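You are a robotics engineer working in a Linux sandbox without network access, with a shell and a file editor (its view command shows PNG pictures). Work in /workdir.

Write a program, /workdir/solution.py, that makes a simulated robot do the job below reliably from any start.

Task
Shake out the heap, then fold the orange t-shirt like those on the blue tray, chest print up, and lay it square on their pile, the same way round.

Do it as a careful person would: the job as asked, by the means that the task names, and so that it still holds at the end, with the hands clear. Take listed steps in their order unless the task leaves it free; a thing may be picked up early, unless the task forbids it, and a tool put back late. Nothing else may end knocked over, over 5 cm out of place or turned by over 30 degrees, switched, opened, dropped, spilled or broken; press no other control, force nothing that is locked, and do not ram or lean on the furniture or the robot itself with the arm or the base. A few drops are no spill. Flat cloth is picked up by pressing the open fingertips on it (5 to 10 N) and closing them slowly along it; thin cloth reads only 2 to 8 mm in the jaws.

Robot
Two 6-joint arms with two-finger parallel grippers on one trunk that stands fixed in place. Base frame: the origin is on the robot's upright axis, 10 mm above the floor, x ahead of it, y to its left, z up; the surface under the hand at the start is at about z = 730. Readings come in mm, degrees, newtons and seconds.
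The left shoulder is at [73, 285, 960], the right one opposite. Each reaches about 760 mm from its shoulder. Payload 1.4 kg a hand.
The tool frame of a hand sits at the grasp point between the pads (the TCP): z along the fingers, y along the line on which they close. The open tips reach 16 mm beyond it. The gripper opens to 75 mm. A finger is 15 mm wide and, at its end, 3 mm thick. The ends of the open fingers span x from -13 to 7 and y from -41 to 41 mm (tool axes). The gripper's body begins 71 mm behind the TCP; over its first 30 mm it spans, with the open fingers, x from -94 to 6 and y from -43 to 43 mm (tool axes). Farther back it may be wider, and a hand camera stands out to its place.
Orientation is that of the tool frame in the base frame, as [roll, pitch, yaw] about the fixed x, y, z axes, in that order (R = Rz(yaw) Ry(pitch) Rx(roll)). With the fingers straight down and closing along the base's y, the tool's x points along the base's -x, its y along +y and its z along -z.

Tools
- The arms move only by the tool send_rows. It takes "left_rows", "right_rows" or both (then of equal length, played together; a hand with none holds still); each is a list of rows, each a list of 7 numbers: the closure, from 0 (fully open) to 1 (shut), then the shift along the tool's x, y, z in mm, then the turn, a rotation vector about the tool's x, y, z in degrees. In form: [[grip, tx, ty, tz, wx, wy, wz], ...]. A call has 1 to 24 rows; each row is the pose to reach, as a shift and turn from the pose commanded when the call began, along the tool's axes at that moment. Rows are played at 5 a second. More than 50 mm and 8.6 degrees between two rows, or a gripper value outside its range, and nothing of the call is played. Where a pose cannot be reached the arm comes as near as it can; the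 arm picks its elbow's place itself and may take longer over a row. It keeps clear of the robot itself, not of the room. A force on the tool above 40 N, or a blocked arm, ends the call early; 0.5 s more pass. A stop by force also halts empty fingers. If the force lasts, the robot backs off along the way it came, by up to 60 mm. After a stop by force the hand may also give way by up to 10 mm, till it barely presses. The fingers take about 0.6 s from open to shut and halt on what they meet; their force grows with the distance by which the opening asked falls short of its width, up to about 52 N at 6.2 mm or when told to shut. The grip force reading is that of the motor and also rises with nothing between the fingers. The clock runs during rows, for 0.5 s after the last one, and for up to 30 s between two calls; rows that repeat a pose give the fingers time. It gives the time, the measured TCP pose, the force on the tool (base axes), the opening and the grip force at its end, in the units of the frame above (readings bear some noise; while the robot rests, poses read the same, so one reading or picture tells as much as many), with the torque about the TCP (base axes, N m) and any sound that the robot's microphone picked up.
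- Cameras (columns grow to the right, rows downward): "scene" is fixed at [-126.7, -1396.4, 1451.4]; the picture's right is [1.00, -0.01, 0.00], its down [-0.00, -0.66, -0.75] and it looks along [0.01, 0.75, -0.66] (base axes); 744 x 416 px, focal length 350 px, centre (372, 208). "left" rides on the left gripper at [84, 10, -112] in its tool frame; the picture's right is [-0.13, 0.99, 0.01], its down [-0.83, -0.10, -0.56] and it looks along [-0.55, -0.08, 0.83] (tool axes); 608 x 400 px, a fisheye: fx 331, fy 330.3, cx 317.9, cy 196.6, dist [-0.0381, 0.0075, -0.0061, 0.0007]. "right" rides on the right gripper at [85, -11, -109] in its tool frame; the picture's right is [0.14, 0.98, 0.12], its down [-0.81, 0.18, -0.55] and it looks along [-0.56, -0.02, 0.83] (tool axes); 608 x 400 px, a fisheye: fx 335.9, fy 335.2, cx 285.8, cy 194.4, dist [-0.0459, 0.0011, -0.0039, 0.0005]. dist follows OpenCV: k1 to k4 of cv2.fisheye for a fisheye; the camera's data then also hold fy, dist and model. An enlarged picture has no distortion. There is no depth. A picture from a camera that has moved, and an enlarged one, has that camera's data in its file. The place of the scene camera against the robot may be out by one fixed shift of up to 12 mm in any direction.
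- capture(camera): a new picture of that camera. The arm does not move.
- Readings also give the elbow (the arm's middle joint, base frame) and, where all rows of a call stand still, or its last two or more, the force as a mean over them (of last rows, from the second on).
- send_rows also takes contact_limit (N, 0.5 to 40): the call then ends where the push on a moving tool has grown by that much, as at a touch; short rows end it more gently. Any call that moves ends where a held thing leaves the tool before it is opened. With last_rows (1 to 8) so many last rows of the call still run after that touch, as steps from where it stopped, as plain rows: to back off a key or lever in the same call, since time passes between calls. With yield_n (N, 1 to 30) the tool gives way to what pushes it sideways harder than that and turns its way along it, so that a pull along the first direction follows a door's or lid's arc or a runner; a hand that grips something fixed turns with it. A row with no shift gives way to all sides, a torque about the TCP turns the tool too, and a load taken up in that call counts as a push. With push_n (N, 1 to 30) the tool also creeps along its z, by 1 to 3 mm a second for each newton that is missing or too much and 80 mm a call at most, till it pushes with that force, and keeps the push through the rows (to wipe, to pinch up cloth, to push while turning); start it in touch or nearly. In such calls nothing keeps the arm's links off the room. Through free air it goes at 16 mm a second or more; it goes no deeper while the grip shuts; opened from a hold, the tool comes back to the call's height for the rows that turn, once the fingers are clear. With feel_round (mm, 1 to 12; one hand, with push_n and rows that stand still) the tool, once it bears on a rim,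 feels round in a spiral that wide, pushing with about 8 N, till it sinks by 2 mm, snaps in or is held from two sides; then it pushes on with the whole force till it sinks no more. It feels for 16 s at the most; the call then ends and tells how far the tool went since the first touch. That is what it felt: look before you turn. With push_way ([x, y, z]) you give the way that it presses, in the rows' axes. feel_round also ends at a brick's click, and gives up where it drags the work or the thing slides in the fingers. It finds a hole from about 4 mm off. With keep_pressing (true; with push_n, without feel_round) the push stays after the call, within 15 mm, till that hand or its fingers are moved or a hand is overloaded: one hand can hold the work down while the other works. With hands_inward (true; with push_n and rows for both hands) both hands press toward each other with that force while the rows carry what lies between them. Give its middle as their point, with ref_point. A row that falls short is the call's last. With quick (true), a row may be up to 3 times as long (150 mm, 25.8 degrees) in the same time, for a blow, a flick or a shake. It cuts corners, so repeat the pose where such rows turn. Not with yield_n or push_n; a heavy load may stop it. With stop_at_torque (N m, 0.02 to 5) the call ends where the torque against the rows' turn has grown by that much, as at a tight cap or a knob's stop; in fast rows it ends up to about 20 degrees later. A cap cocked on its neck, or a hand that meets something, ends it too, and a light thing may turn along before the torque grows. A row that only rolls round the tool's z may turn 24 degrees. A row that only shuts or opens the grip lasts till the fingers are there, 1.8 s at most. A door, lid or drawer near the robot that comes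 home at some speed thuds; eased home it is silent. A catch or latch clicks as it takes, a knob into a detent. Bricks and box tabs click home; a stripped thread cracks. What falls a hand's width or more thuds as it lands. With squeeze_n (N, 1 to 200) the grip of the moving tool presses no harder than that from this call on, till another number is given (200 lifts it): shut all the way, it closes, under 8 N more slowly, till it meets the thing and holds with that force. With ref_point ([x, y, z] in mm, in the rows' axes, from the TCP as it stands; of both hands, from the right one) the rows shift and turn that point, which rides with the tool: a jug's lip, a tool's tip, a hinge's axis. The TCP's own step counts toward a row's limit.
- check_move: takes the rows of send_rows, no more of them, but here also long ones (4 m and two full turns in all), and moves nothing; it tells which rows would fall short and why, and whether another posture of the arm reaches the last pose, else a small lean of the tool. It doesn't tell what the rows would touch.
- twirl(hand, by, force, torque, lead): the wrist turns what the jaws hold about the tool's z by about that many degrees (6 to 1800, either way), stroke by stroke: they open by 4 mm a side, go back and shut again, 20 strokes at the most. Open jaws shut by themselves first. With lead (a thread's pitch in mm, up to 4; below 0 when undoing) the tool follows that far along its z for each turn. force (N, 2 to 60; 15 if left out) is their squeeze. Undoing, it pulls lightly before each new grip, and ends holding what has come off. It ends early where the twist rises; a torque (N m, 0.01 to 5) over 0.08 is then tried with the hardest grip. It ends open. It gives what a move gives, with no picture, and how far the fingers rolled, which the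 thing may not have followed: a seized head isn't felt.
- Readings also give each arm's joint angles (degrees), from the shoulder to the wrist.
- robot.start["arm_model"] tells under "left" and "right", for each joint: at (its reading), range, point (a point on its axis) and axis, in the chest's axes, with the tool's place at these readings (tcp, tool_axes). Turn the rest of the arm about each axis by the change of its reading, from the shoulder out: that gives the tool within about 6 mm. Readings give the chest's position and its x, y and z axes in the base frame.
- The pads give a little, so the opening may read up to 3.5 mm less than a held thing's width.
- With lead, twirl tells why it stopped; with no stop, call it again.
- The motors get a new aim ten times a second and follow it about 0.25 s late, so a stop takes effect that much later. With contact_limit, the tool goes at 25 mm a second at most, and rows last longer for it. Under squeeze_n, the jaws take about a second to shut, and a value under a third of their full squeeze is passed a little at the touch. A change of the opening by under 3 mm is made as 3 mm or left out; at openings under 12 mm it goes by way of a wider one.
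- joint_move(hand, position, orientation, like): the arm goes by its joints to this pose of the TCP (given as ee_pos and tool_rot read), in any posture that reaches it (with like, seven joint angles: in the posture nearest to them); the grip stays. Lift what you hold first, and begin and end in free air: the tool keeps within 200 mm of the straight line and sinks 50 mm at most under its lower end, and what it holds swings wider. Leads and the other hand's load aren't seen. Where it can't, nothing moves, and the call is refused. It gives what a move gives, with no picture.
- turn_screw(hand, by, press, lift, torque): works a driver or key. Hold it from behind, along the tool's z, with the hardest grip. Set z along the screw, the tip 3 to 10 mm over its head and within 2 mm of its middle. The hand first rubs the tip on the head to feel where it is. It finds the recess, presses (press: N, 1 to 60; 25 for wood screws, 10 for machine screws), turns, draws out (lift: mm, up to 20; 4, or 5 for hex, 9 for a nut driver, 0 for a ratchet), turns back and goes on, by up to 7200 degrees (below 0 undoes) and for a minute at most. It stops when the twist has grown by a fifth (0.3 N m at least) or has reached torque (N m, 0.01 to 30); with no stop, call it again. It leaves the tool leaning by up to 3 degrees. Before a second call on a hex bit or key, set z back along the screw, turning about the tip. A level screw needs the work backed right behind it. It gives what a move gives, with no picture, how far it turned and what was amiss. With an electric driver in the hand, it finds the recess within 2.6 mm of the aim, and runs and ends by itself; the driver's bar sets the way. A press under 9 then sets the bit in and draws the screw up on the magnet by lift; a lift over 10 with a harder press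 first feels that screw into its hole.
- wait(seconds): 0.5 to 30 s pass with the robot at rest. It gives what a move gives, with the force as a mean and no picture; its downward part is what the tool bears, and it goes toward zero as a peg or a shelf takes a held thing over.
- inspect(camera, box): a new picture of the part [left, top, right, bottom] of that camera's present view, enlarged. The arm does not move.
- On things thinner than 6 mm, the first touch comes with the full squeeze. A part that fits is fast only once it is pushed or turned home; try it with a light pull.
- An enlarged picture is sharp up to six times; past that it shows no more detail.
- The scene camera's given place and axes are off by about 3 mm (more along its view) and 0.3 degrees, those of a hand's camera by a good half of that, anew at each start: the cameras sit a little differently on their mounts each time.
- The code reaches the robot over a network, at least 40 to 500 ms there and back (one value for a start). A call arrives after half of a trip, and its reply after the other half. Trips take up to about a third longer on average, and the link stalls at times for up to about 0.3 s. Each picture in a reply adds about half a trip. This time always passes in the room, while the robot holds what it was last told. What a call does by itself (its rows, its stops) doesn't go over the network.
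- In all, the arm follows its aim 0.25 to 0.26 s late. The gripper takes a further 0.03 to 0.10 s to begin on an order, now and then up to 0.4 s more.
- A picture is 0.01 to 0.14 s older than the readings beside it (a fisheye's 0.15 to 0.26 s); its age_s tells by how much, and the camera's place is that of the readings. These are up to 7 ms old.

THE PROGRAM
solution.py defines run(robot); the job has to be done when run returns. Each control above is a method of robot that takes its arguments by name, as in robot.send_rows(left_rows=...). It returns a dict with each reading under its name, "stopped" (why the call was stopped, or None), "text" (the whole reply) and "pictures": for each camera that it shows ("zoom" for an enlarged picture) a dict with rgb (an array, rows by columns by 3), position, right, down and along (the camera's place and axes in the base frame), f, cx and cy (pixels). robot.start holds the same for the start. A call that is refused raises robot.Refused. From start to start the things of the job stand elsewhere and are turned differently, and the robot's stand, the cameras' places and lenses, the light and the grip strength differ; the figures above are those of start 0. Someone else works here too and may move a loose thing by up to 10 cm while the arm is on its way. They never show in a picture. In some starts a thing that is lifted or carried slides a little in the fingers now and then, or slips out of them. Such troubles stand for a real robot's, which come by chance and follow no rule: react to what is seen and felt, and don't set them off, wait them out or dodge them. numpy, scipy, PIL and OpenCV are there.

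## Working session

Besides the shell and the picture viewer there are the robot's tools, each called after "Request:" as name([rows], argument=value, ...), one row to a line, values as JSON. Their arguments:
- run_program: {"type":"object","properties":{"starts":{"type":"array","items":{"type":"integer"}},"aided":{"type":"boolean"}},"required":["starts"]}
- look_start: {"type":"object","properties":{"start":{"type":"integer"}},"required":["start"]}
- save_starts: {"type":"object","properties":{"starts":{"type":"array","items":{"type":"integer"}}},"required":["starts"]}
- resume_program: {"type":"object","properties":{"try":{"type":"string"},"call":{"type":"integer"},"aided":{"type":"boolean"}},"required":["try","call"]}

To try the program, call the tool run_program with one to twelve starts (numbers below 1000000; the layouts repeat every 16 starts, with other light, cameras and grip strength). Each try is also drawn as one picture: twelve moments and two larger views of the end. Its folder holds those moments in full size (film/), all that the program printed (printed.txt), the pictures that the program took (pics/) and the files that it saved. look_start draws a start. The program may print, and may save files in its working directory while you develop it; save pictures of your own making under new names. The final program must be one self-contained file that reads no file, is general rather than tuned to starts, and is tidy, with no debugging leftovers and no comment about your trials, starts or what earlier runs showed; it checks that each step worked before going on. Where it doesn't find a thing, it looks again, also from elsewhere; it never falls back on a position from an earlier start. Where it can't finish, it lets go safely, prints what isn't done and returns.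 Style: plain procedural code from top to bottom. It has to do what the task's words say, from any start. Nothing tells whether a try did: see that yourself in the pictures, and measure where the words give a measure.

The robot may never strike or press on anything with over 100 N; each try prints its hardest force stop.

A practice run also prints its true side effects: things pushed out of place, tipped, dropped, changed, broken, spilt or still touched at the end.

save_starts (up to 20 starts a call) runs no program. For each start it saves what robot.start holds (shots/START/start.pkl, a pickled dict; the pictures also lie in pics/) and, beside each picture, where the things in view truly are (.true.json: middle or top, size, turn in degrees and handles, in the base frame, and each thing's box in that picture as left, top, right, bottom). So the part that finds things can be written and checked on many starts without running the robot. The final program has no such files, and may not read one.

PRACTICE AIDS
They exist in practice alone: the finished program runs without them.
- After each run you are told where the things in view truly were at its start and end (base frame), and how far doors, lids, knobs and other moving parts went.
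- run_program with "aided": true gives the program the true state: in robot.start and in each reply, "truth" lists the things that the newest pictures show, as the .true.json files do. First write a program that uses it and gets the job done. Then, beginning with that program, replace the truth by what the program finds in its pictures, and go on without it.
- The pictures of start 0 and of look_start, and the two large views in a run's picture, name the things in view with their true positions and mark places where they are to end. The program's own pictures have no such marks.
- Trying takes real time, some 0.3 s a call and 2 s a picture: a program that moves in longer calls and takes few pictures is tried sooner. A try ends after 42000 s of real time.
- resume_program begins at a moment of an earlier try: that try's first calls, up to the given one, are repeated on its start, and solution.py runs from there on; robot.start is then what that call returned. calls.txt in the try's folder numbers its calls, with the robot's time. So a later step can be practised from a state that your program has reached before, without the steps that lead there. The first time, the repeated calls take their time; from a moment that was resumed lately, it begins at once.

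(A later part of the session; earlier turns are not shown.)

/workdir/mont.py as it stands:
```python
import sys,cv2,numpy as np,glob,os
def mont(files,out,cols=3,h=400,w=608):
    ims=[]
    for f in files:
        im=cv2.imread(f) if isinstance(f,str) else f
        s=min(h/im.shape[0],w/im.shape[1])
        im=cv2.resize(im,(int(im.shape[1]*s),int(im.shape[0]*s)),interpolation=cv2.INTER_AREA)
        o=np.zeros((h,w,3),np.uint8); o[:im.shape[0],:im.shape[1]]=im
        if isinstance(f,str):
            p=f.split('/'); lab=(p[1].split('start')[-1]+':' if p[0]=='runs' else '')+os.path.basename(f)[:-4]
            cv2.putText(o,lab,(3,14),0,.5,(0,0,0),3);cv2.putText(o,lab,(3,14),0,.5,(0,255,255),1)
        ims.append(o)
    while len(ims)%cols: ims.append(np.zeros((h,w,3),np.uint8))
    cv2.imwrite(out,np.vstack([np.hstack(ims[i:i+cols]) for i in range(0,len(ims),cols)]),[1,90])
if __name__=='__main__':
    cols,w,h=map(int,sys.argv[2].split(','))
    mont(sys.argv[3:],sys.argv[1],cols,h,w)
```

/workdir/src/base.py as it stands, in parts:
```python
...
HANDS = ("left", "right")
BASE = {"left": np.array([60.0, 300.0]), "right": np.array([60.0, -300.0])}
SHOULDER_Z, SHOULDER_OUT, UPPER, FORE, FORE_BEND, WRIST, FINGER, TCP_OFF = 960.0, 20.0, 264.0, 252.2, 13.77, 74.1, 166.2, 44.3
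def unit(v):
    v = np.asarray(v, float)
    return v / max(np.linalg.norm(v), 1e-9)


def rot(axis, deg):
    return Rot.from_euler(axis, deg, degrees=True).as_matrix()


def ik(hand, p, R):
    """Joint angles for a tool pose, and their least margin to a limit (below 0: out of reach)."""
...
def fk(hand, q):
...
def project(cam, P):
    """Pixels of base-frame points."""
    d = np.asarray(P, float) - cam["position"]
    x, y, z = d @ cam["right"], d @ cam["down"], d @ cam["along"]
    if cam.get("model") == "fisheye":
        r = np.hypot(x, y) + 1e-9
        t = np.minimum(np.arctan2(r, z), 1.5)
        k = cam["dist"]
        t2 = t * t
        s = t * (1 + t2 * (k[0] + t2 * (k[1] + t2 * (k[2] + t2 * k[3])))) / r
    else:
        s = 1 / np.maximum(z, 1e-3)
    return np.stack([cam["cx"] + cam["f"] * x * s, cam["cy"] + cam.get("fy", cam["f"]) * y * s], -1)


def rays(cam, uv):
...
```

View /workdir/v/m.jpg

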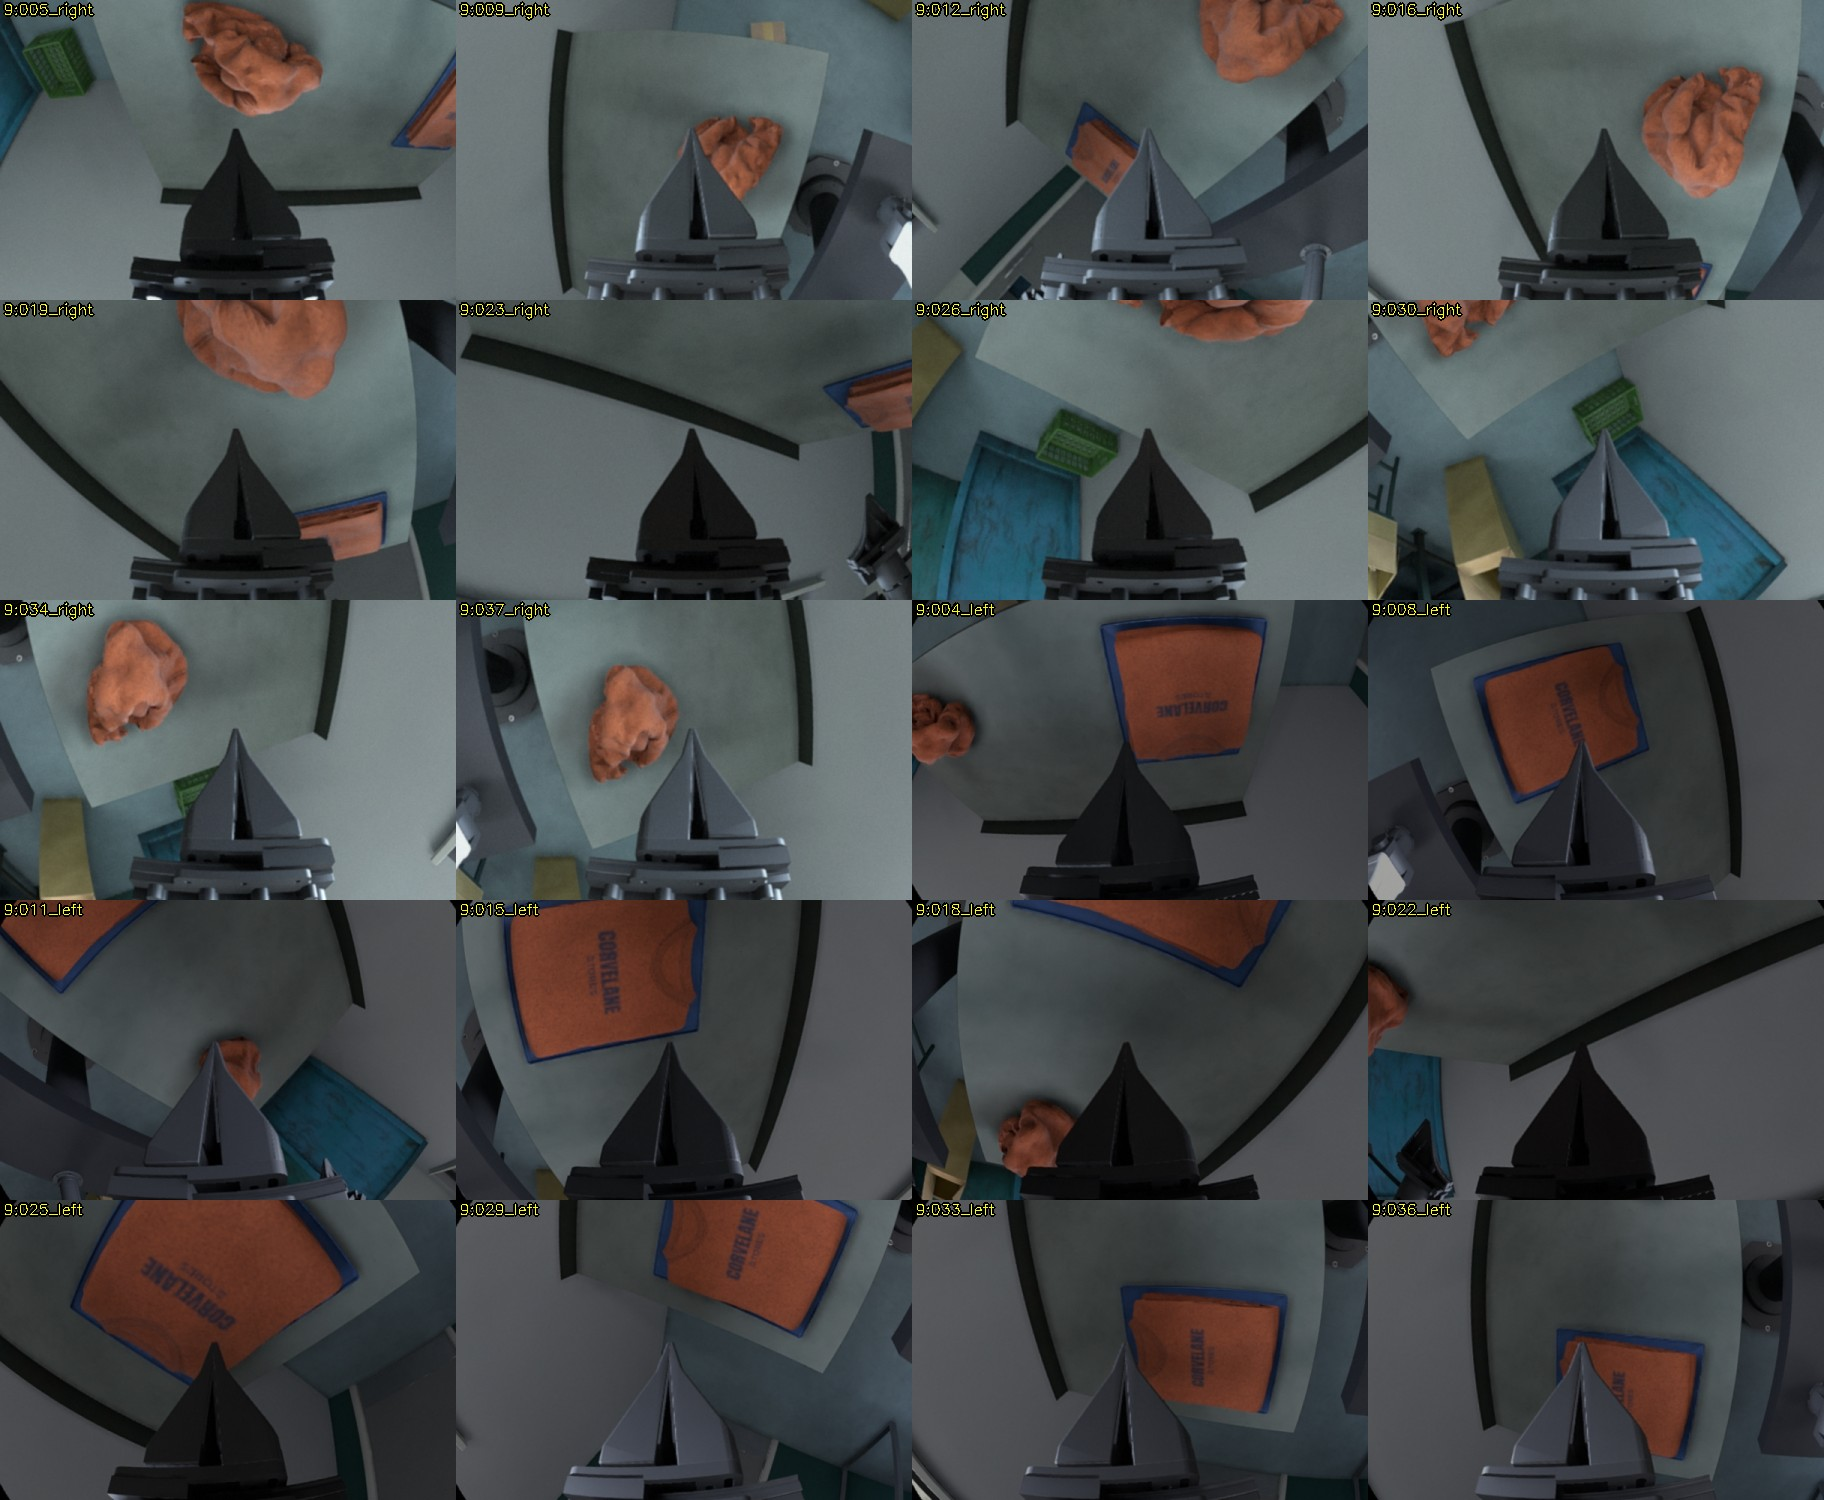

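```bash
cd /workdir; cat > cal0.py <<'EOF'
import sys,pickle,json; sys.path.insert(0,'src')
from base import *
from mont import mont
def load(d):
    L=pickle.load(open(d+'/log.pkl','rb'))
    for e in L: e['pic']['rgb']=cv2.imdecode(e['pic']['jpg'],1)[...,::-1].copy()
    return L
def pose_of(r, h):
    return np.array(r[h + "_ee_pos"], float), Rot.from_euler("xyz", r[h + "_tool_rot"], degrees=True).as_matrix()
if __name__=='__main__':
  ims=[]
  for s in (9,4):
    L=load(f'runs/004_start{s}')
    tray=[t for e in L for t in (e['truth'] or []) if t['name']=='shirt tray'][0]
    z=tray['foot_top_z'][0]; print(tray)
    for e in L[2:6]+L[-5:]:
        c=e['pic'];im=c['rgb'][...,::-1].copy()
        def poly(P,col):
            for a,b in zip(P,np.roll(P,1,0)):
                cv2.polylines(im,[project(c,np.linspace(a,b,40)).astype(np.int32)],False,col,1)
        poly(np.array([[245,-590,z],[1035,-590,z],[1035,600,z],[245,600,z]]),(0,255,255))
        poly(np.array([[-1,-1,0],[1,-1,0],[1,1,0],[-1,1,0]])*[157.5,197.5,0]@rot('z',tray['yaw']).T+tray['centre']+[0,0,6],(0,255,0))
        poly(np.array([[140,-420,893],[140,420,893],[-100,420,893],[-100,-420,893]]),(255,0,255))
        if e['cam']!='scene':
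            p,R=pose_of(e['read'],e['cam'])
            poly(p+np.array([[6,0,16],[6,35,-71],[6,-35,-71]])@R.T,(0,0,255))
        ims.append(im)
  mont(ims[:9]+ims[11:13]+ims[-1:],'v/m.jpg')
EOF
python3 cal0.py
```

```text
{'name': 'shirt tray', 'centre': [522.0, 398.0, 740.0], 'size': [315.0, 395.0, 12.0], 'yaw': -90.0, 'tilt': 0, 'foot_top_z': [734.0, 746.0]}
{'name': 'shirt tray', 'centre': [520.0, 352.0, 739.0], 'size': [315.0, 395.0, 12.0], 'yaw': -82.0, 'tilt': 0, 'foot_top_z': [733.0, 745.0]}
```

View /workdir/v/m.jpg

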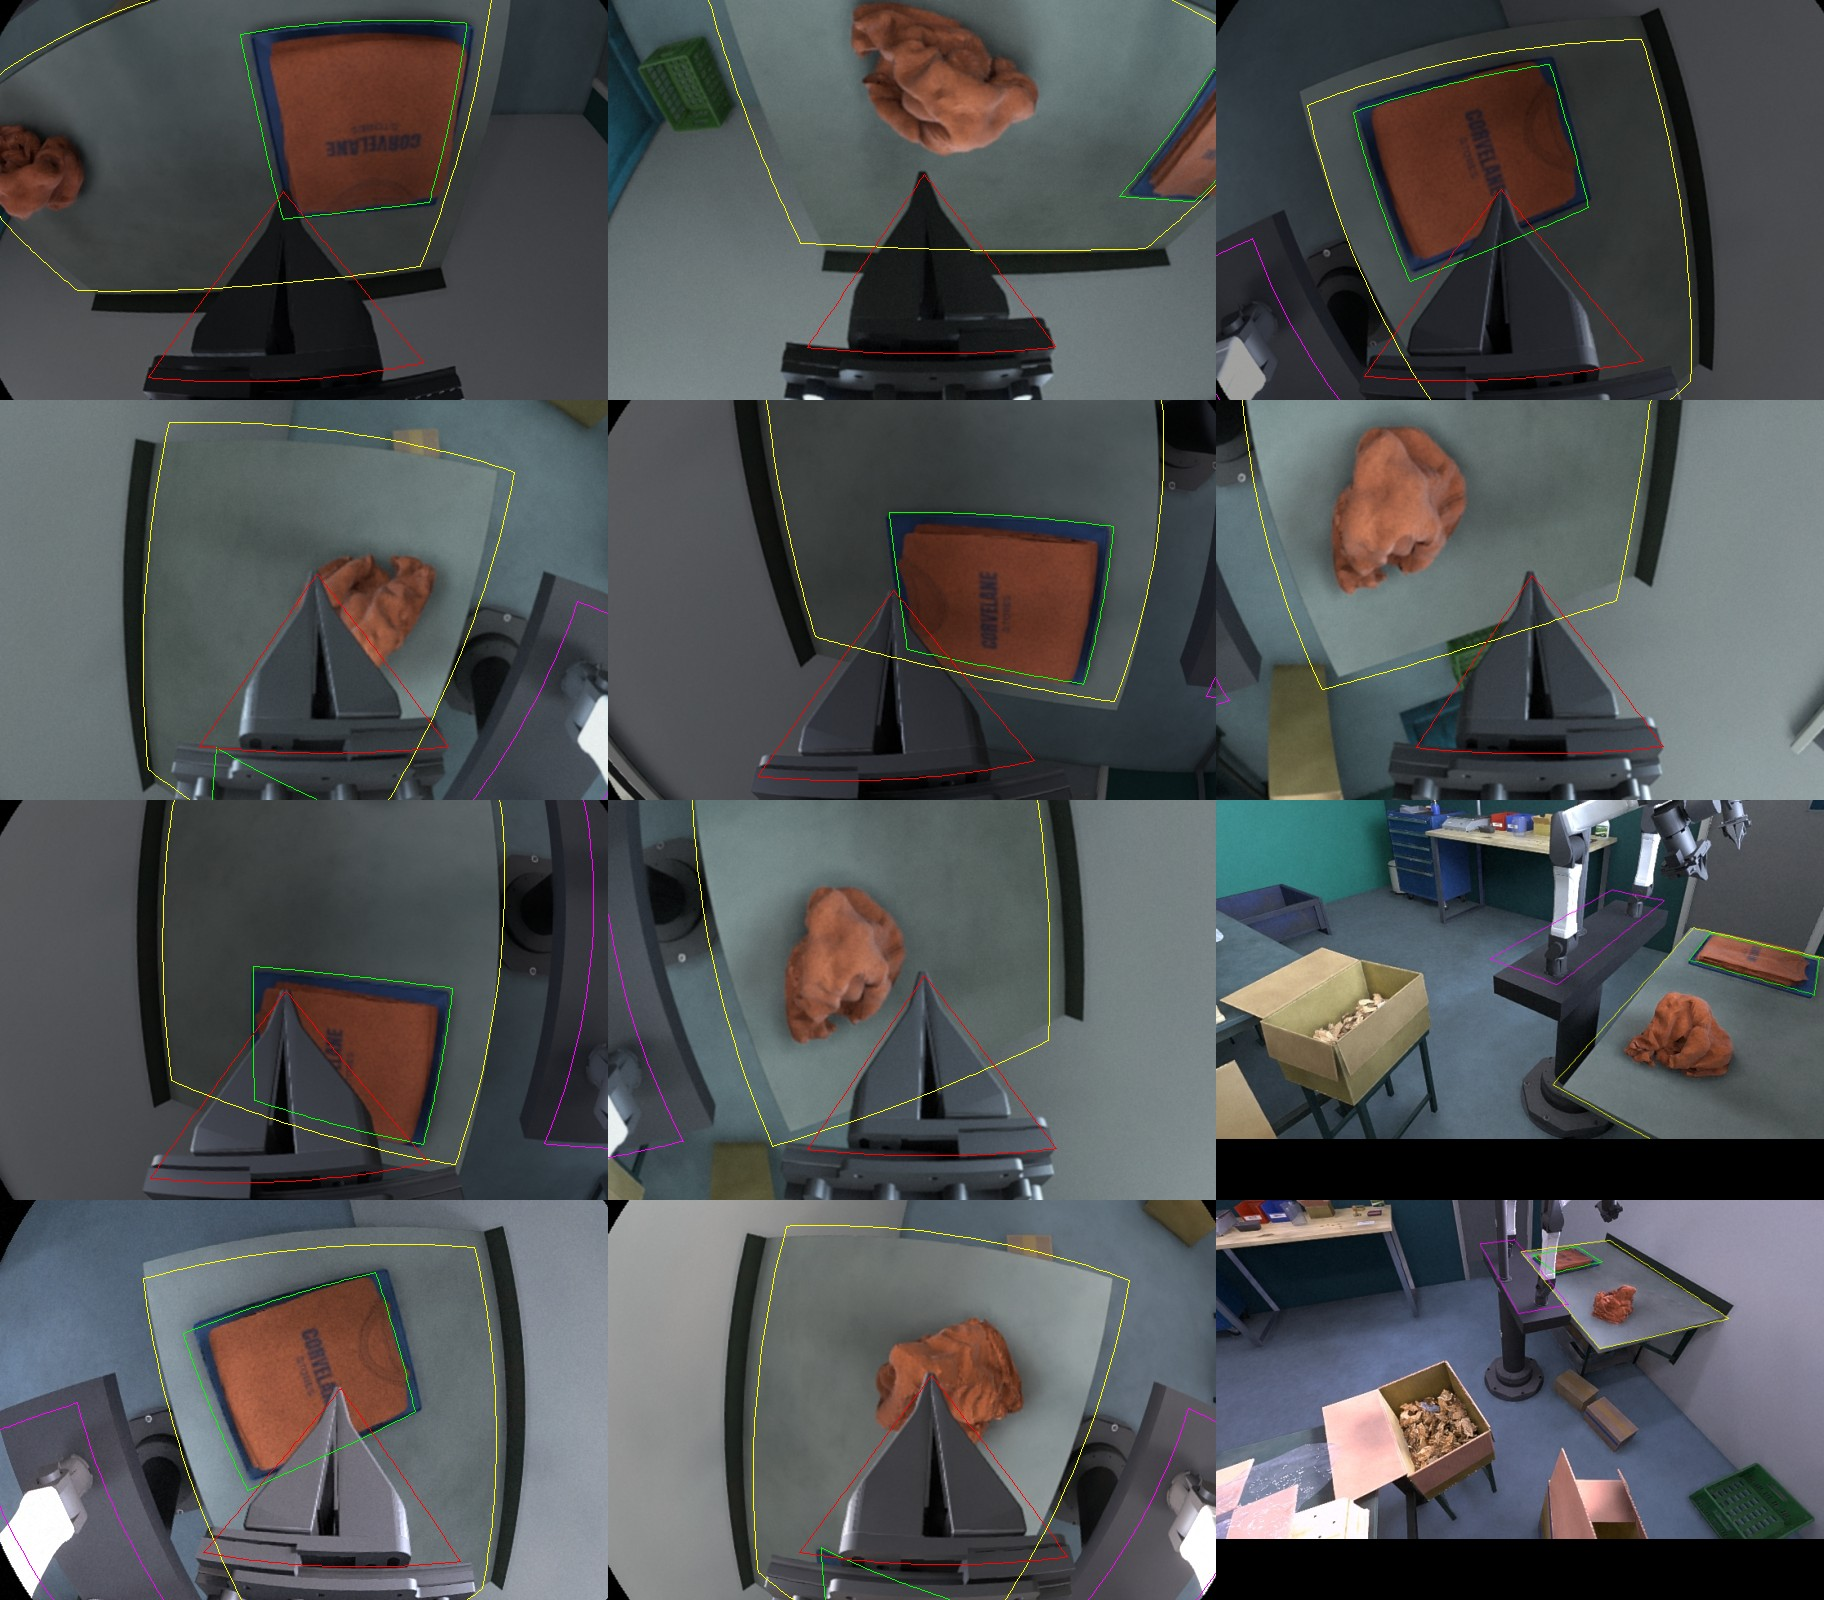

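```bash
cd /workdir; cat > cal1.py <<'EOF'
from cal0 import *
from scipy.optimize import least_squares
from scipy import ndimage as ndi

def orange(rgb):
    f=rgb.astype(np.float32)+4
    return (f[...,0]-f[...,1:].mean(-1))/(f[...,0]+f[...,1:].mean(-1))

def joint_axes(hand,q):
    A=rot('z',q[0]); b=np.array([*BASE[hand],SHOULDER_Z])
    a=np.radians([q[1],q[1]+q[2]-FORE_BEND,q[1]+q[2]+q[3]])
    p2=b+A[:,0]*SHOULDER_OUT
    d=lambda t:A@[np.sin(t),0,np.cos(t)]
    p3=p2+UPPER*d(a[0]);p4=p3+FORE*d(a[1]);p5=p4+WRIST*d(a[2])
    p,R=fk(hand,q)
    B=A@rot('y',np.degrees(a[2]))
    pts=np.array([b,p2,p3,p4,p5,p5]); ax=np.array([[0,0,1],A[:,1],A[:,1],A[:,1],-B[:,0],R[:,2]])
    com=np.array([b,(p2+p3)/2,(p3+p4)/2,p5-40*B[:,0],p5+30*R[:,2],p5+85*R[:,2]+5*R[:,0]]); m=np.array([0,1.3,.9,.45,.35,.6])
    tau=np.array([sum(np.cross(com[k]-pts[j],[0,0,-9.81e-3*m[k]]) for k in range(j,6))@ax[j] for j in range(6)])
    return pts,ax,tau

def hand_mask(c,p,R):
    m=np.zeros(c['rgb'].shape[:2],np.uint8)
    for P in ([[8,-5,20],[8,5,20],[8,38,-71],[8,-38,-71]],[[10,-62,-62],[10,62,-62],[10,62,-150],[10,-62,-150]]):
        P=p+np.array(P,float)@R.T
        pts=np.vstack([np.linspace(a,b,12) for a,b in zip(P,np.roll(P,-1,0))])
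        cv2.fillPoly(m,[project(c,pts).astype(np.int32)],1)
    v,u=np.indices(m.shape)
    m[np.hypot(u-c['cx'],v-c['cy'])>c['f']*0.98]=1
    return m

def lines_of(w):
    x0,x1,yr,yl,yaw,z,hu,tx,ty,tyaw,tw,tl,th=w
    T=np.array([[x0,yr,z],[x0,yl,z],[x1,yl,z],[x1,yr,z]])@rot('z',yaw).T
    U=T+[0,0,hu]
    Y=np.array([[-tl,-tw,0],[-tl,tw,0],[tl,tw,0],[tl,-tw,0]])/2@rot('z',tyaw).T+[tx,ty,z+th]
    return np.array([[T[0],T[1]],[T[1],T[2]],[T[3],T[0]],[T[2],T[3]],[U[2],U[3]],[Y[0],Y[1]],[Y[1],Y[2]],[Y[2],Y[3]],[Y[3],Y[0]]])

def measure(v,c,k,a,b,win):
    da,db=unit(a-c['position']),unit(b-c['position'])
    n=unit(np.cross(db,da)); e=np.cross(da,n)
    ang=np.arccos(da@db)
    t=np.arange(ang*.06,ang*.94,1/330)
    D=np.outer(np.cos(t),da)+np.outer(np.sin(t),e)
    if len(D)<30: return
    uv=project(c,D).astype(np.float32)
    ok=cv2.remap(v['free'],uv[None,:,0],uv[None,:,1],cv2.INTER_NEAREST)[0]>0
    if ok.sum()<45: return
    i=np.flatnonzero(ok); D=D[i[0]:i[-1]+1]
    nb=min(24,len(D)//8); D=D[:len(D)//nb*nb]
    W=int(win)+2
    off=np.arange(-W,W+1)
    uv=project(c,c['position']+D[None]+off[:,None,None]/330*n).astype(np.float32)
    S=cv2.remap(v['log'],uv[...,0],uv[...,1],cv2.INTER_LINEAR,borderMode=cv2.BORDER_REPLICATE)
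    M=cv2.remap(v['free'] if k>4 else v['bare'],uv[...,0],uv[...,1],cv2.INTER_NEAREST)
    G=(np.gradient(S,axis=0)*M[...,None]).reshape(len(off),nb,-1,3).mean(2)
    if k<3: g=np.sqrt(G.mean(-1)**2+4*G.var(-1))/0.02
    elif k==3: g=-G.mean(-1)/.1
    elif k==4: g=G.mean(-1)/.1
    else:
        O=cv2.remap(v['bare'],uv[...,0],uv[...,1],cv2.INTER_NEAREST).reshape(len(off),nb,-1).mean(2)
        g=(G[...,0]*.5+G[...,1]*.7-G[...,2])/.05*np.roll(O,-3,0)
    g=np.maximum(g,0); g=g/(1+g)
    o=np.arange(-win,win+.01,max(.25,win/30))
    s=(np.arange(nb)+.5)/nb
    sc=sum(np.interp(o[:,None]*(1-s[j])+o[None]*s[j],off,g[:,j]) for j in range(nb))/nb*len(D)/ok.sum()
    i,j=np.unravel_index(np.argmax(sc*(1-.15*(o[:,None]**2+o[None]**2)/max(win,12)**2)),sc.shape)
    if sc[i,j]<.2: return
    return project(c,c['position']+np.array([D[0]+o[i]/330*n,D[-1]+o[j]/330*n])),sc[i,j]

def prep(e):
    c=e['pic'];h=e['cam']
    v=dict(c=c,h=h,log=np.log(cv2.GaussianBlur(c['rgb'].astype(np.float32),(0,0),.7)+25))
    if h!='scene':
        p,R=pose_of(e['read'],h); q=ik(h,p,R)[0]
        pts,ax,tau=joint_axes(h,q)
        v.update(p=p,R=R,q=q,pts=pts,ax=ax,tau=tau,free=1-hand_mask(c,p,R))
    else: v['free']=np.ones(c['rgb'].shape[:2],np.uint8)
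    v['bare']=v['free']*(1-cv2.dilate((orange(c['rgb'])>.15).astype(np.uint8),np.ones((5,5))))
    return v
NA=24
def corr(v,x,i=None):
    c=dict(v['c'])
    if v['h']=='scene':
        w=np.radians(x[13+2*NA:16+2*NA]); d=x[16+2*NA:19+2*NA]
    else:
        a=x[13+NA*HANDS.index(v['h']):][:NA]
        dq=np.radians(a[:6]+a[6:12]*v['tau']+a[12:18]*np.tanh(v['tau']/[1,.3,.3,.05,.05,.01]))
        w=dq@v['ax']+v['R']@np.radians(a[18:21]); d=dq@np.cross(v['ax'],c['position']-v['pts'])+v['R']@a[21:24]
    Q=Rot.from_rotvec(w).as_matrix()
    c['position']=c['position']+d
    for k in('right','down','along'): c[k]=Q@c[k]
    c['Q']=Q
    return c
def calibrate(V,tray,sig_arm,fix=False):
    x0=np.r_[245,1035,-580,610,0,738,70,tray[0],tray[1],tray[2],315,395,12,np.zeros(2*NA+6)]
    sg=np.r_[30,30,30,30,5,10,20,30,30,5,3,3,2,sig_arm,sig_arm,[.3]*3,[8]*3]
    x=x0.copy()
    for win in (45,30,16,8,5,3):
        Ls=lines_of(x[:13]); obs=[]
        for v in V:
            c=corr(v,x); K=[];D=[]
            for k,(a,b) in enumerate(Ls):
                m=measure(v,c,k,a,b,win if v['h']!='scene' else min(win,6))
                if m is not None and (v['h']!='scene' or win<10): K+=[k,k]; D+=list(rays(v['c'],m[0]))
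            if K: obs.append((v,np.array(K),np.array(D)))
        def res(x,raw=False):
            Ls=lines_of(x[:13]); r=[]
            for v,K,D in obs:
                c=corr(v,x); n=np.cross(Ls[K,0]-c['position'],Ls[K,1]-c['position']); n/=np.linalg.norm(n,axis=1)[:,None]
                r.append(330*((D@c['Q'].T)*n).sum(1))
            return np.concatenate(r)
        for it in range(2):
            r0=res(x); J=np.stack([(res(x+np.eye(len(x))[j]*sg[j]*.01)-r0)/.01 for j in range(len(x))],1)
            dx=np.zeros(len(x)); s=max(win/8,.6)
            for k in range(15):
                r=r0+J@dx; wt=1/(s*s+r*r)
                dx=np.linalg.solve(J.T@(J*wt[:,None])+np.eye(len(x)),-J.T@(wt*r0)-(x-x0)/sg)
            x=x+dx*sg
    r=res(x)
    return x,r
if __name__=='__main__':
  np.set_printoptions(precision=2,suppress=True,linewidth=200)
  for s in map(int,sys.argv[1:]):
    L=load(f'runs/004_start{s}')
    tray=[t for e in L for t in (e['truth'] or []) if t['name']=='shirt tray'][0]
    V=[prep(e) for e in L[:-1]]
    print(s,'truth',tray['centre'],tray['yaw']+90,tray['foot_top_z'][0])
    t=[tray['centre'][0]+10,tray['centre'][1]-15,tray['yaw']+92]
    for name,sa in (('off',np.r_[1,1,1,2,2,2,[1e-4]*12,[.2]*3,[2]*3]),('full',np.r_[1,1,1,2,2,2,.01,.1,.1,1,1,1,.01,.3,.3,1,1,1,[.2]*3,[2]*3])):
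        x,r=calibrate(V,t,sa)
        print(' ',name,len(r),'med',np.median(abs(r)).round(2),'rms',r.std().round(2),x[:13].round(1))
        if name=='full':
          for k in range(2): print('    ',x[13+NA*k:][:6],x[13+NA*k:][7:12],x[13+NA*k:][13:18],x[13+NA*k:][18:24])
    ims=[]
    for v in V:
        c=corr(v,x); im=c['rgb'][...,::-1].copy()
        for a,b in lines_of(x[:13]): 
            for u in project(c,np.linspace(a,b,60)): cv2.circle(im,tuple(np.round(u).astype(int)),1,(0,255,255),-1)
        ims.append(im)
    mont(ims[2:],f'v/cal{s}.jpg',4,300,456)
EOF
export OMP_NUM_THREADS=1 OPENBLAS_NUM_THREADS=1; time (python3 cal1.py 9 4 1 > a.log & python3 cal1.py 2 7 6 > b.log; wait); cat a.log b.log
```

```text
9 truth [522.0, 398.0, 740.0] 0.0 734.0
  off 116 med 0.1 rms 0.61 [ 242.3 1045.3 -590.1  612.     1.5  730.9   68.8  518.6  394.8   -0.5  316.2  395.3    9.7]
  full 104 med 0.05 rms 0.38 [ 244.2 1050.6 -588.3  612.9    1.8  732.1   69.3  519.3  397.1   -0.2  316.2  395.4   10.3]
     [ 0.21 -0.33 -0.03  0.77 -1.28  0.29] [ 0.03 -0.    0.17 -1.22  0.01] [-0.03 -0.    0.19  0.35  0.07] [ 0.04 -0.09 -0.01 -1.57  0.34  0.91]
     [ 0.41 -0.42 -0.25  1.05 -1.41  2.03] [ 0.01 -0.01  0.15  0.09  0.  ] [-0.04 -0.02  0.26  0.22  0.06] [-0.02 -0.06  0.02 -0.56 -0.07 -0.4 ]
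4 truth [520.0, 352.0, 739.0] 8.0 733.0
  off 126 med 0.21 rms 0.83 [ 231.1 1032.9 -592.   612.9    1.9  727.8   70.1  505.5  352.9    8.   316.8  394.1   10.3]
  full 126 med 0.06 rms 0.51 [ 235.5 1040.5 -587.6  610.     1.7  729.9   69.8  509.9  351.1    7.8  315.7  394.5   10.6]
     [ 0.24 -0.2   0.11  1.58 -0.42 -1.32] [0.05 0.01 0.72 0.58 0.01] [-0.02  0.01  0.4   0.22  0.14] [ 0.03  0.01 -0.05  0.99  1.86 -1.02]
     [ 0.5   0.04  0.03  1.19 -0.58  0.54] [ 0.04 -0.    0.43 -0.39 -0.  ] [0.   0.   0.3  0.36 0.1 ] [-0.13  0.08 -0.   -1.19  0.41  0.18]
1 truth [514.0, 347.0, 740.0] 14.0 734.0
  off 102 med 0.19 rms 0.84 [ 233.7 1038.5 -585.8  620.6    0.6  734.6   70.   491.2  355.2   15.5  317.7  395.5    9. ]
  full 102 med 0.06 rms 0.45 [ 236.  1043.5 -586.3  618.     0.6  729.3   70.6  494.   353.5   15.5  317.4  395.8   10.2]
     [ 0.4  -0.34  0.09  2.73  0.86 -2.07] [0.04 0.02 1.49 0.13 0.01] [-0.03  0.01  0.68  0.43  0.27] [ 0.07  0.02 -0.02  0.92 -0.11 -0.89]
     [ 0.9  -0.01 -0.    1.55  0.04  1.4 ] [ 0.05 -0.01  0.82 -0.01  0.01] [-0.   -0.    0.39  0.1   0.12] [-0.03 -0.01  0.02 -1.2  -0.19 -0.02]
2 truth [453.0, 373.0, 743.0] -11.0 737.0
  off 114 med 0.1 rms 0.87 [ 215.6 1017.5 -591.6  611.5    4.7  734.8   69.1  439.1  373.2  -11.   317.5  393.7   10.2]
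  full 112 med 0.07 rms 0.62 [ 216.6 1023.8 -590.9  610.5    4.8  733.2   69.9  440.6  373.9  -11.   315.8  395.3   10.2]
     [ 0.32 -0.42 -0.    2.22 -0.38  0.31] [ 0.04 -0.01  0.44 -0.08  0.02] [-0.04 -0.    0.55  0.44  0.09] [ 0.1   0.1  -0.03  1.06  1.36 -0.13]
     [ 0.14 -0.07 -0.01  1.59 -0.19  0.95] [-0.    0.01  0.54 -0.13 -0.01] [-0.01 -0.    0.4   0.28  0.08] [-0.08  0.01  0.01 -0.46  0.03 -0.43]
7 truth [562.0, 297.0, 738.0] -9.0 732.0
  off 98 med 0.06 rms 0.54 [ 243.7 1047.7 -583.9  620.7   -7.4  729.5   69.9  571.7  286.7   -9.6  317.3  393.6   10.8]
  full 100 med 0.06 rms 0.48 [ 246.2 1051.1 -582.1  616.8   -7.4  729.3   70.1  574.1  284.9   -9.7  315.8  393.9   10.6]
     [-1.23 -0.28 -0.37 -1.45 -0.6   0.49] [ 0.02 -0.02 -0.29  0.4   0.  ] [-0.03 -0.03 -0.36  0.15  0.05] [ 0.03 -0.    0.01 -0.01 -0.43 -0.04]
     [-0.72  0.65 -0.04  0.54 -0.72 -0.77] [ 0.02 -0.    0.66  0.4  -0.01] [ 0.06 -0.    0.14  0.19  0.24] [-0.1  -0.04 -0.   -2.07  0.02 -0.27]
6 truth [504.0, 409.0, 747.0] -10.0 741.0
  off 92 med 0.19 rms 0.81 [ 245.4 1049.5 -612.6  595.7    3.   730.9   69.4  513.6  404.2  -11.3  317.8  395.1   10.9]
  full 92 med 0.11 rms 0.67 [ 246.1 1054.4 -611.8  593.4    3.3  733.7   69.7  511.5  407.2  -10.8  315.4  395.    10.9]
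     [-1.   -0.98 -0.67 -1.18  2.04 -1.48] [ 0.11 -0.    0.21  0.4   0.01] [-0.09 -0.06 -0.3   0.15  0.06] [-0.16 -0.03 -0.04  1.23  1.15 -1.2 ]
     [-1.51  1.28  0.64  1.84  1.63 -1.91] [-0.03  0.01  0.57 -0.57  0.  ] [0.12 0.06 0.46 0.4  0.14] [-0.11  0.1   0.01 -0.3  -1.43  0.11]
real	0m11.623s
user	0m22.011s
sys	0m0.490s
```

View /workdir/v/cal1.jpg

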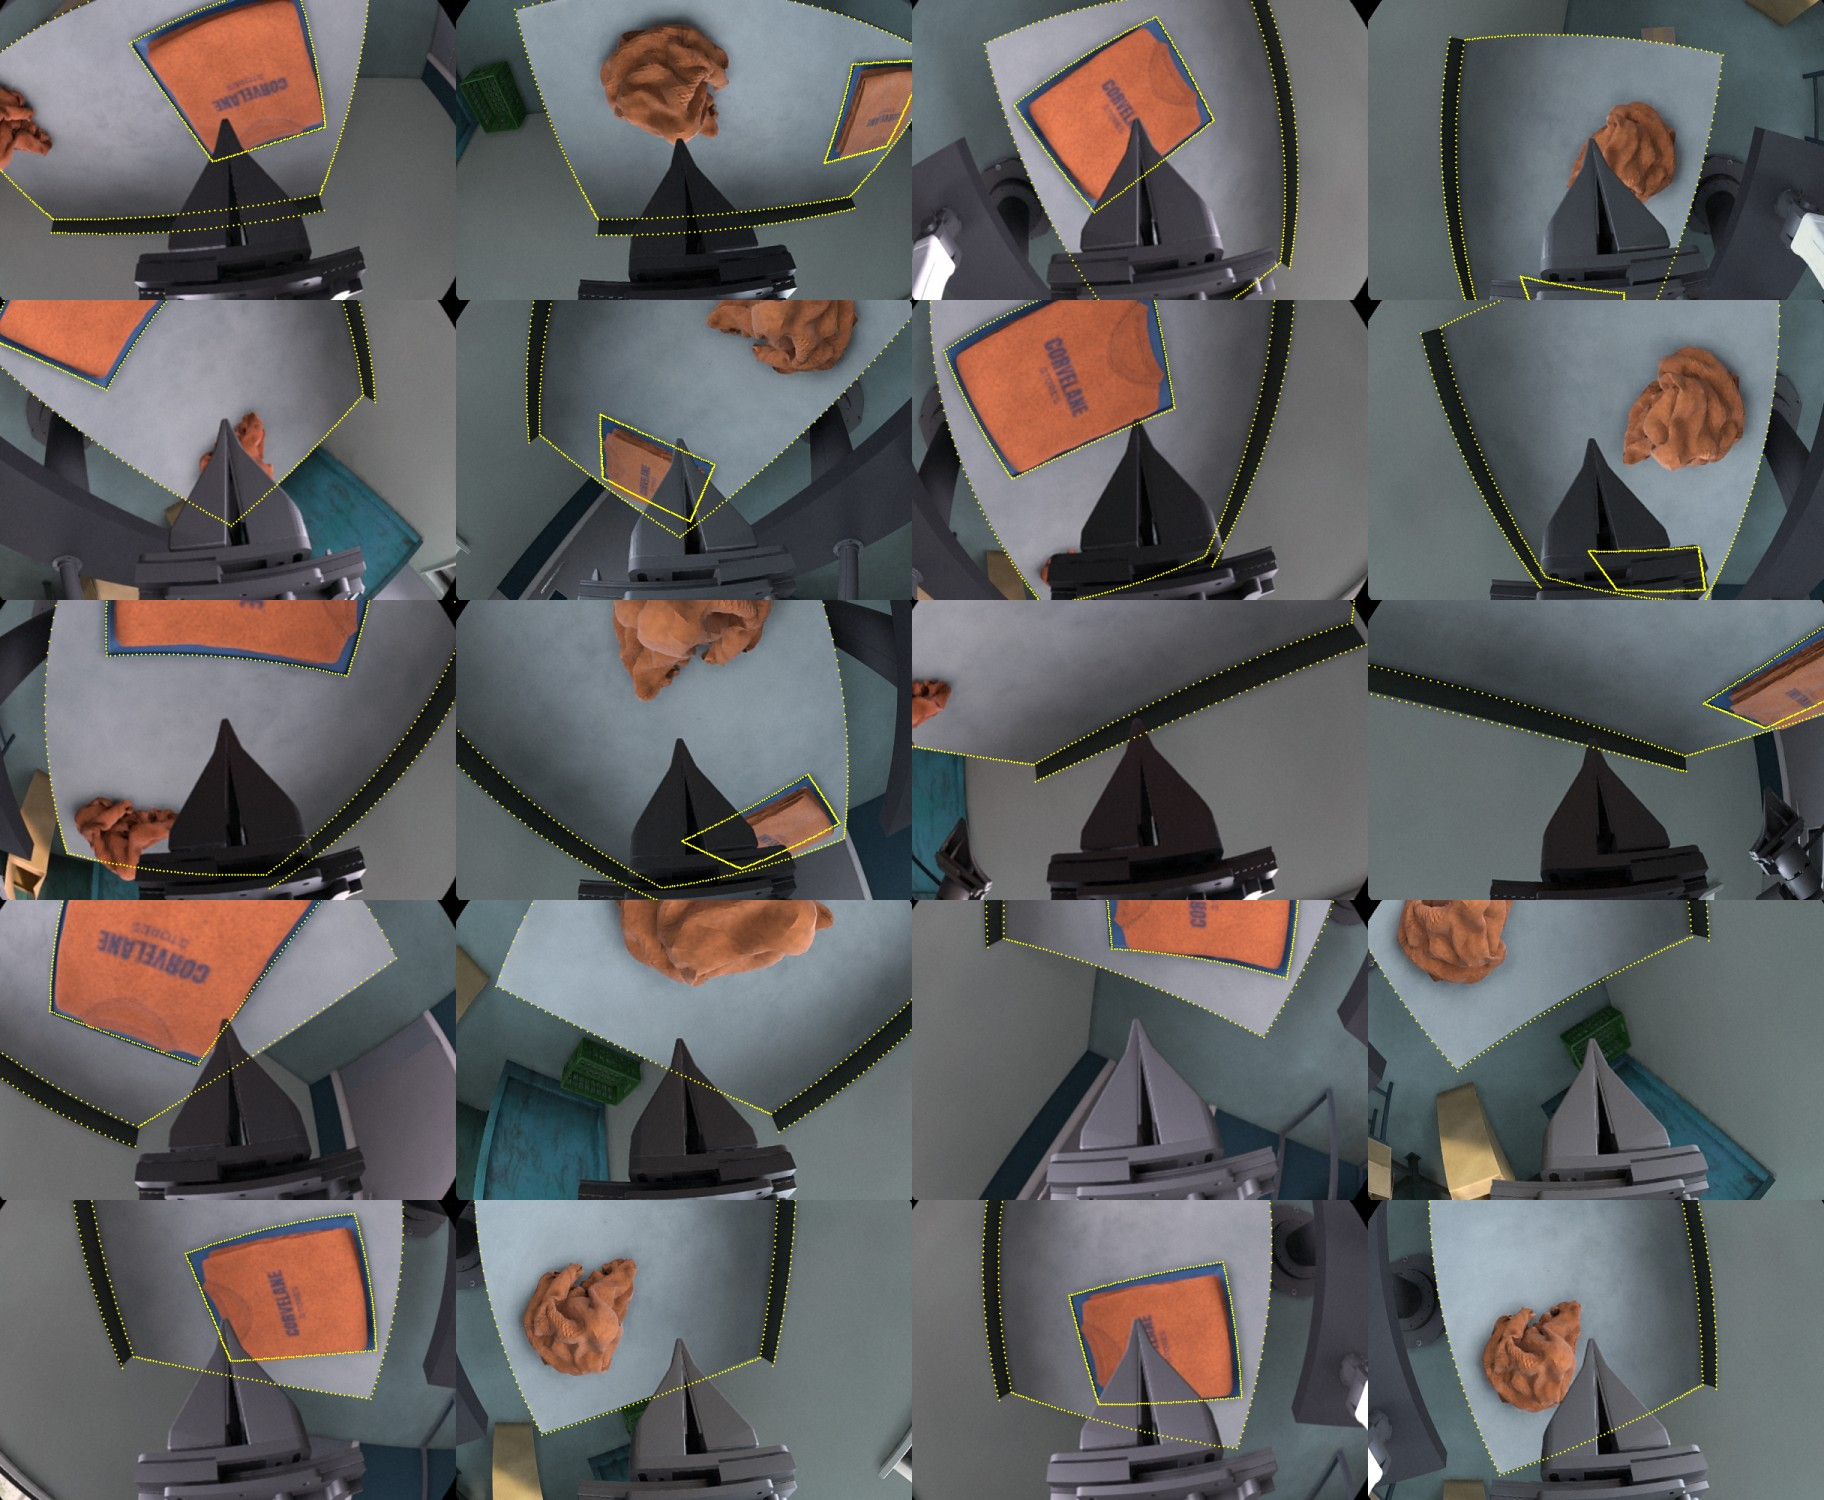

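```bash
cd /workdir; cat > t2.py <<'EOF'
from cal1 import *
L=load('runs/004_start1')
V=[prep(e) for e in L[:-1]]
x,r=calibrate(V,[514,347,14],np.r_[1,1,1,2,2,2,.01,.1,.1,1,1,1,.01,.3,.3,1,1,1,[.2]*3,[2]*3])
for v in V:
    c=corr(v,x)
    print(v['h'],[None if (m:=measure(v,c,k,a,b,3)) is None else round(m[1],2).item() for k,(a,b) in enumerate(lines_of(x[:13]))], v['free'].mean().round(2),v['bare'].mean().round(2))
EOF
python3 t2.py
```

```text
left [None, None, None, None, None, None, None, None, None] 0.71 0.55
right [None, None, None, None, None, None, None, None, None] 0.73 0.66
left [None, None, None, None, None, None, None, None, None] 0.72 0.57
right [None, None, None, None, None, None, None, None, None] 0.73 0.61
left [0.55, 0.5, None, 0.56, 0.6, 0.58, 0.71, 0.72, 0.21] 0.72 0.61
right [0.51, None, 0.77, 0.52, 0.56, None, None, None, None] 0.73 0.7
left [0.62, None, 0.47, None, None, 0.68, None, None, 0.38] 0.72 0.65
right [0.66, 0.49, None, 0.28, 0.34, None, None, 0.73, 0.44] 0.74 0.65
left [0.75, None, None, 0.54, 0.62, 0.72, 0.33, 0.59, 0.45] 0.72 0.53
right [0.74, None, None, 0.56, 0.62, None, None, None, None] 0.73 0.65
left [0.49, None, None, 0.5, 0.39, None, None, 0.37, 0.71] 0.72 0.57
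right [0.48, None, None, 0.44, 0.33, 0.67, None, None, 0.32] 0.74 0.64
left [None, None, None, None, None, None, None, None, None] 0.72 0.7
right [None, None, None, None, None, None, None, None, None] 0.73 0.69
left [None, None, None, None, None, None, None, None, None] 0.72 0.51
right [None, None, None, None, None, None, None, None, None] 0.73 0.63
left [None, None, None, None, None, None, None, None, None] 0.72 0.65
right [None, None, None, None, None, None, None, None, None] 0.73 0.67
left [None, None, None, None, None, None, None, None, None] 0.71 0.59
right [None, None, None, None, None, None, None, None, None] 0.74 0.66
left [0.6, None, None, 0.42, 0.5, 0.68, None, 0.54, 0.72] 0.72 0.65
right [0.69, None, None, 0.43, 0.5, None, None, None, None] 0.74 0.68
```

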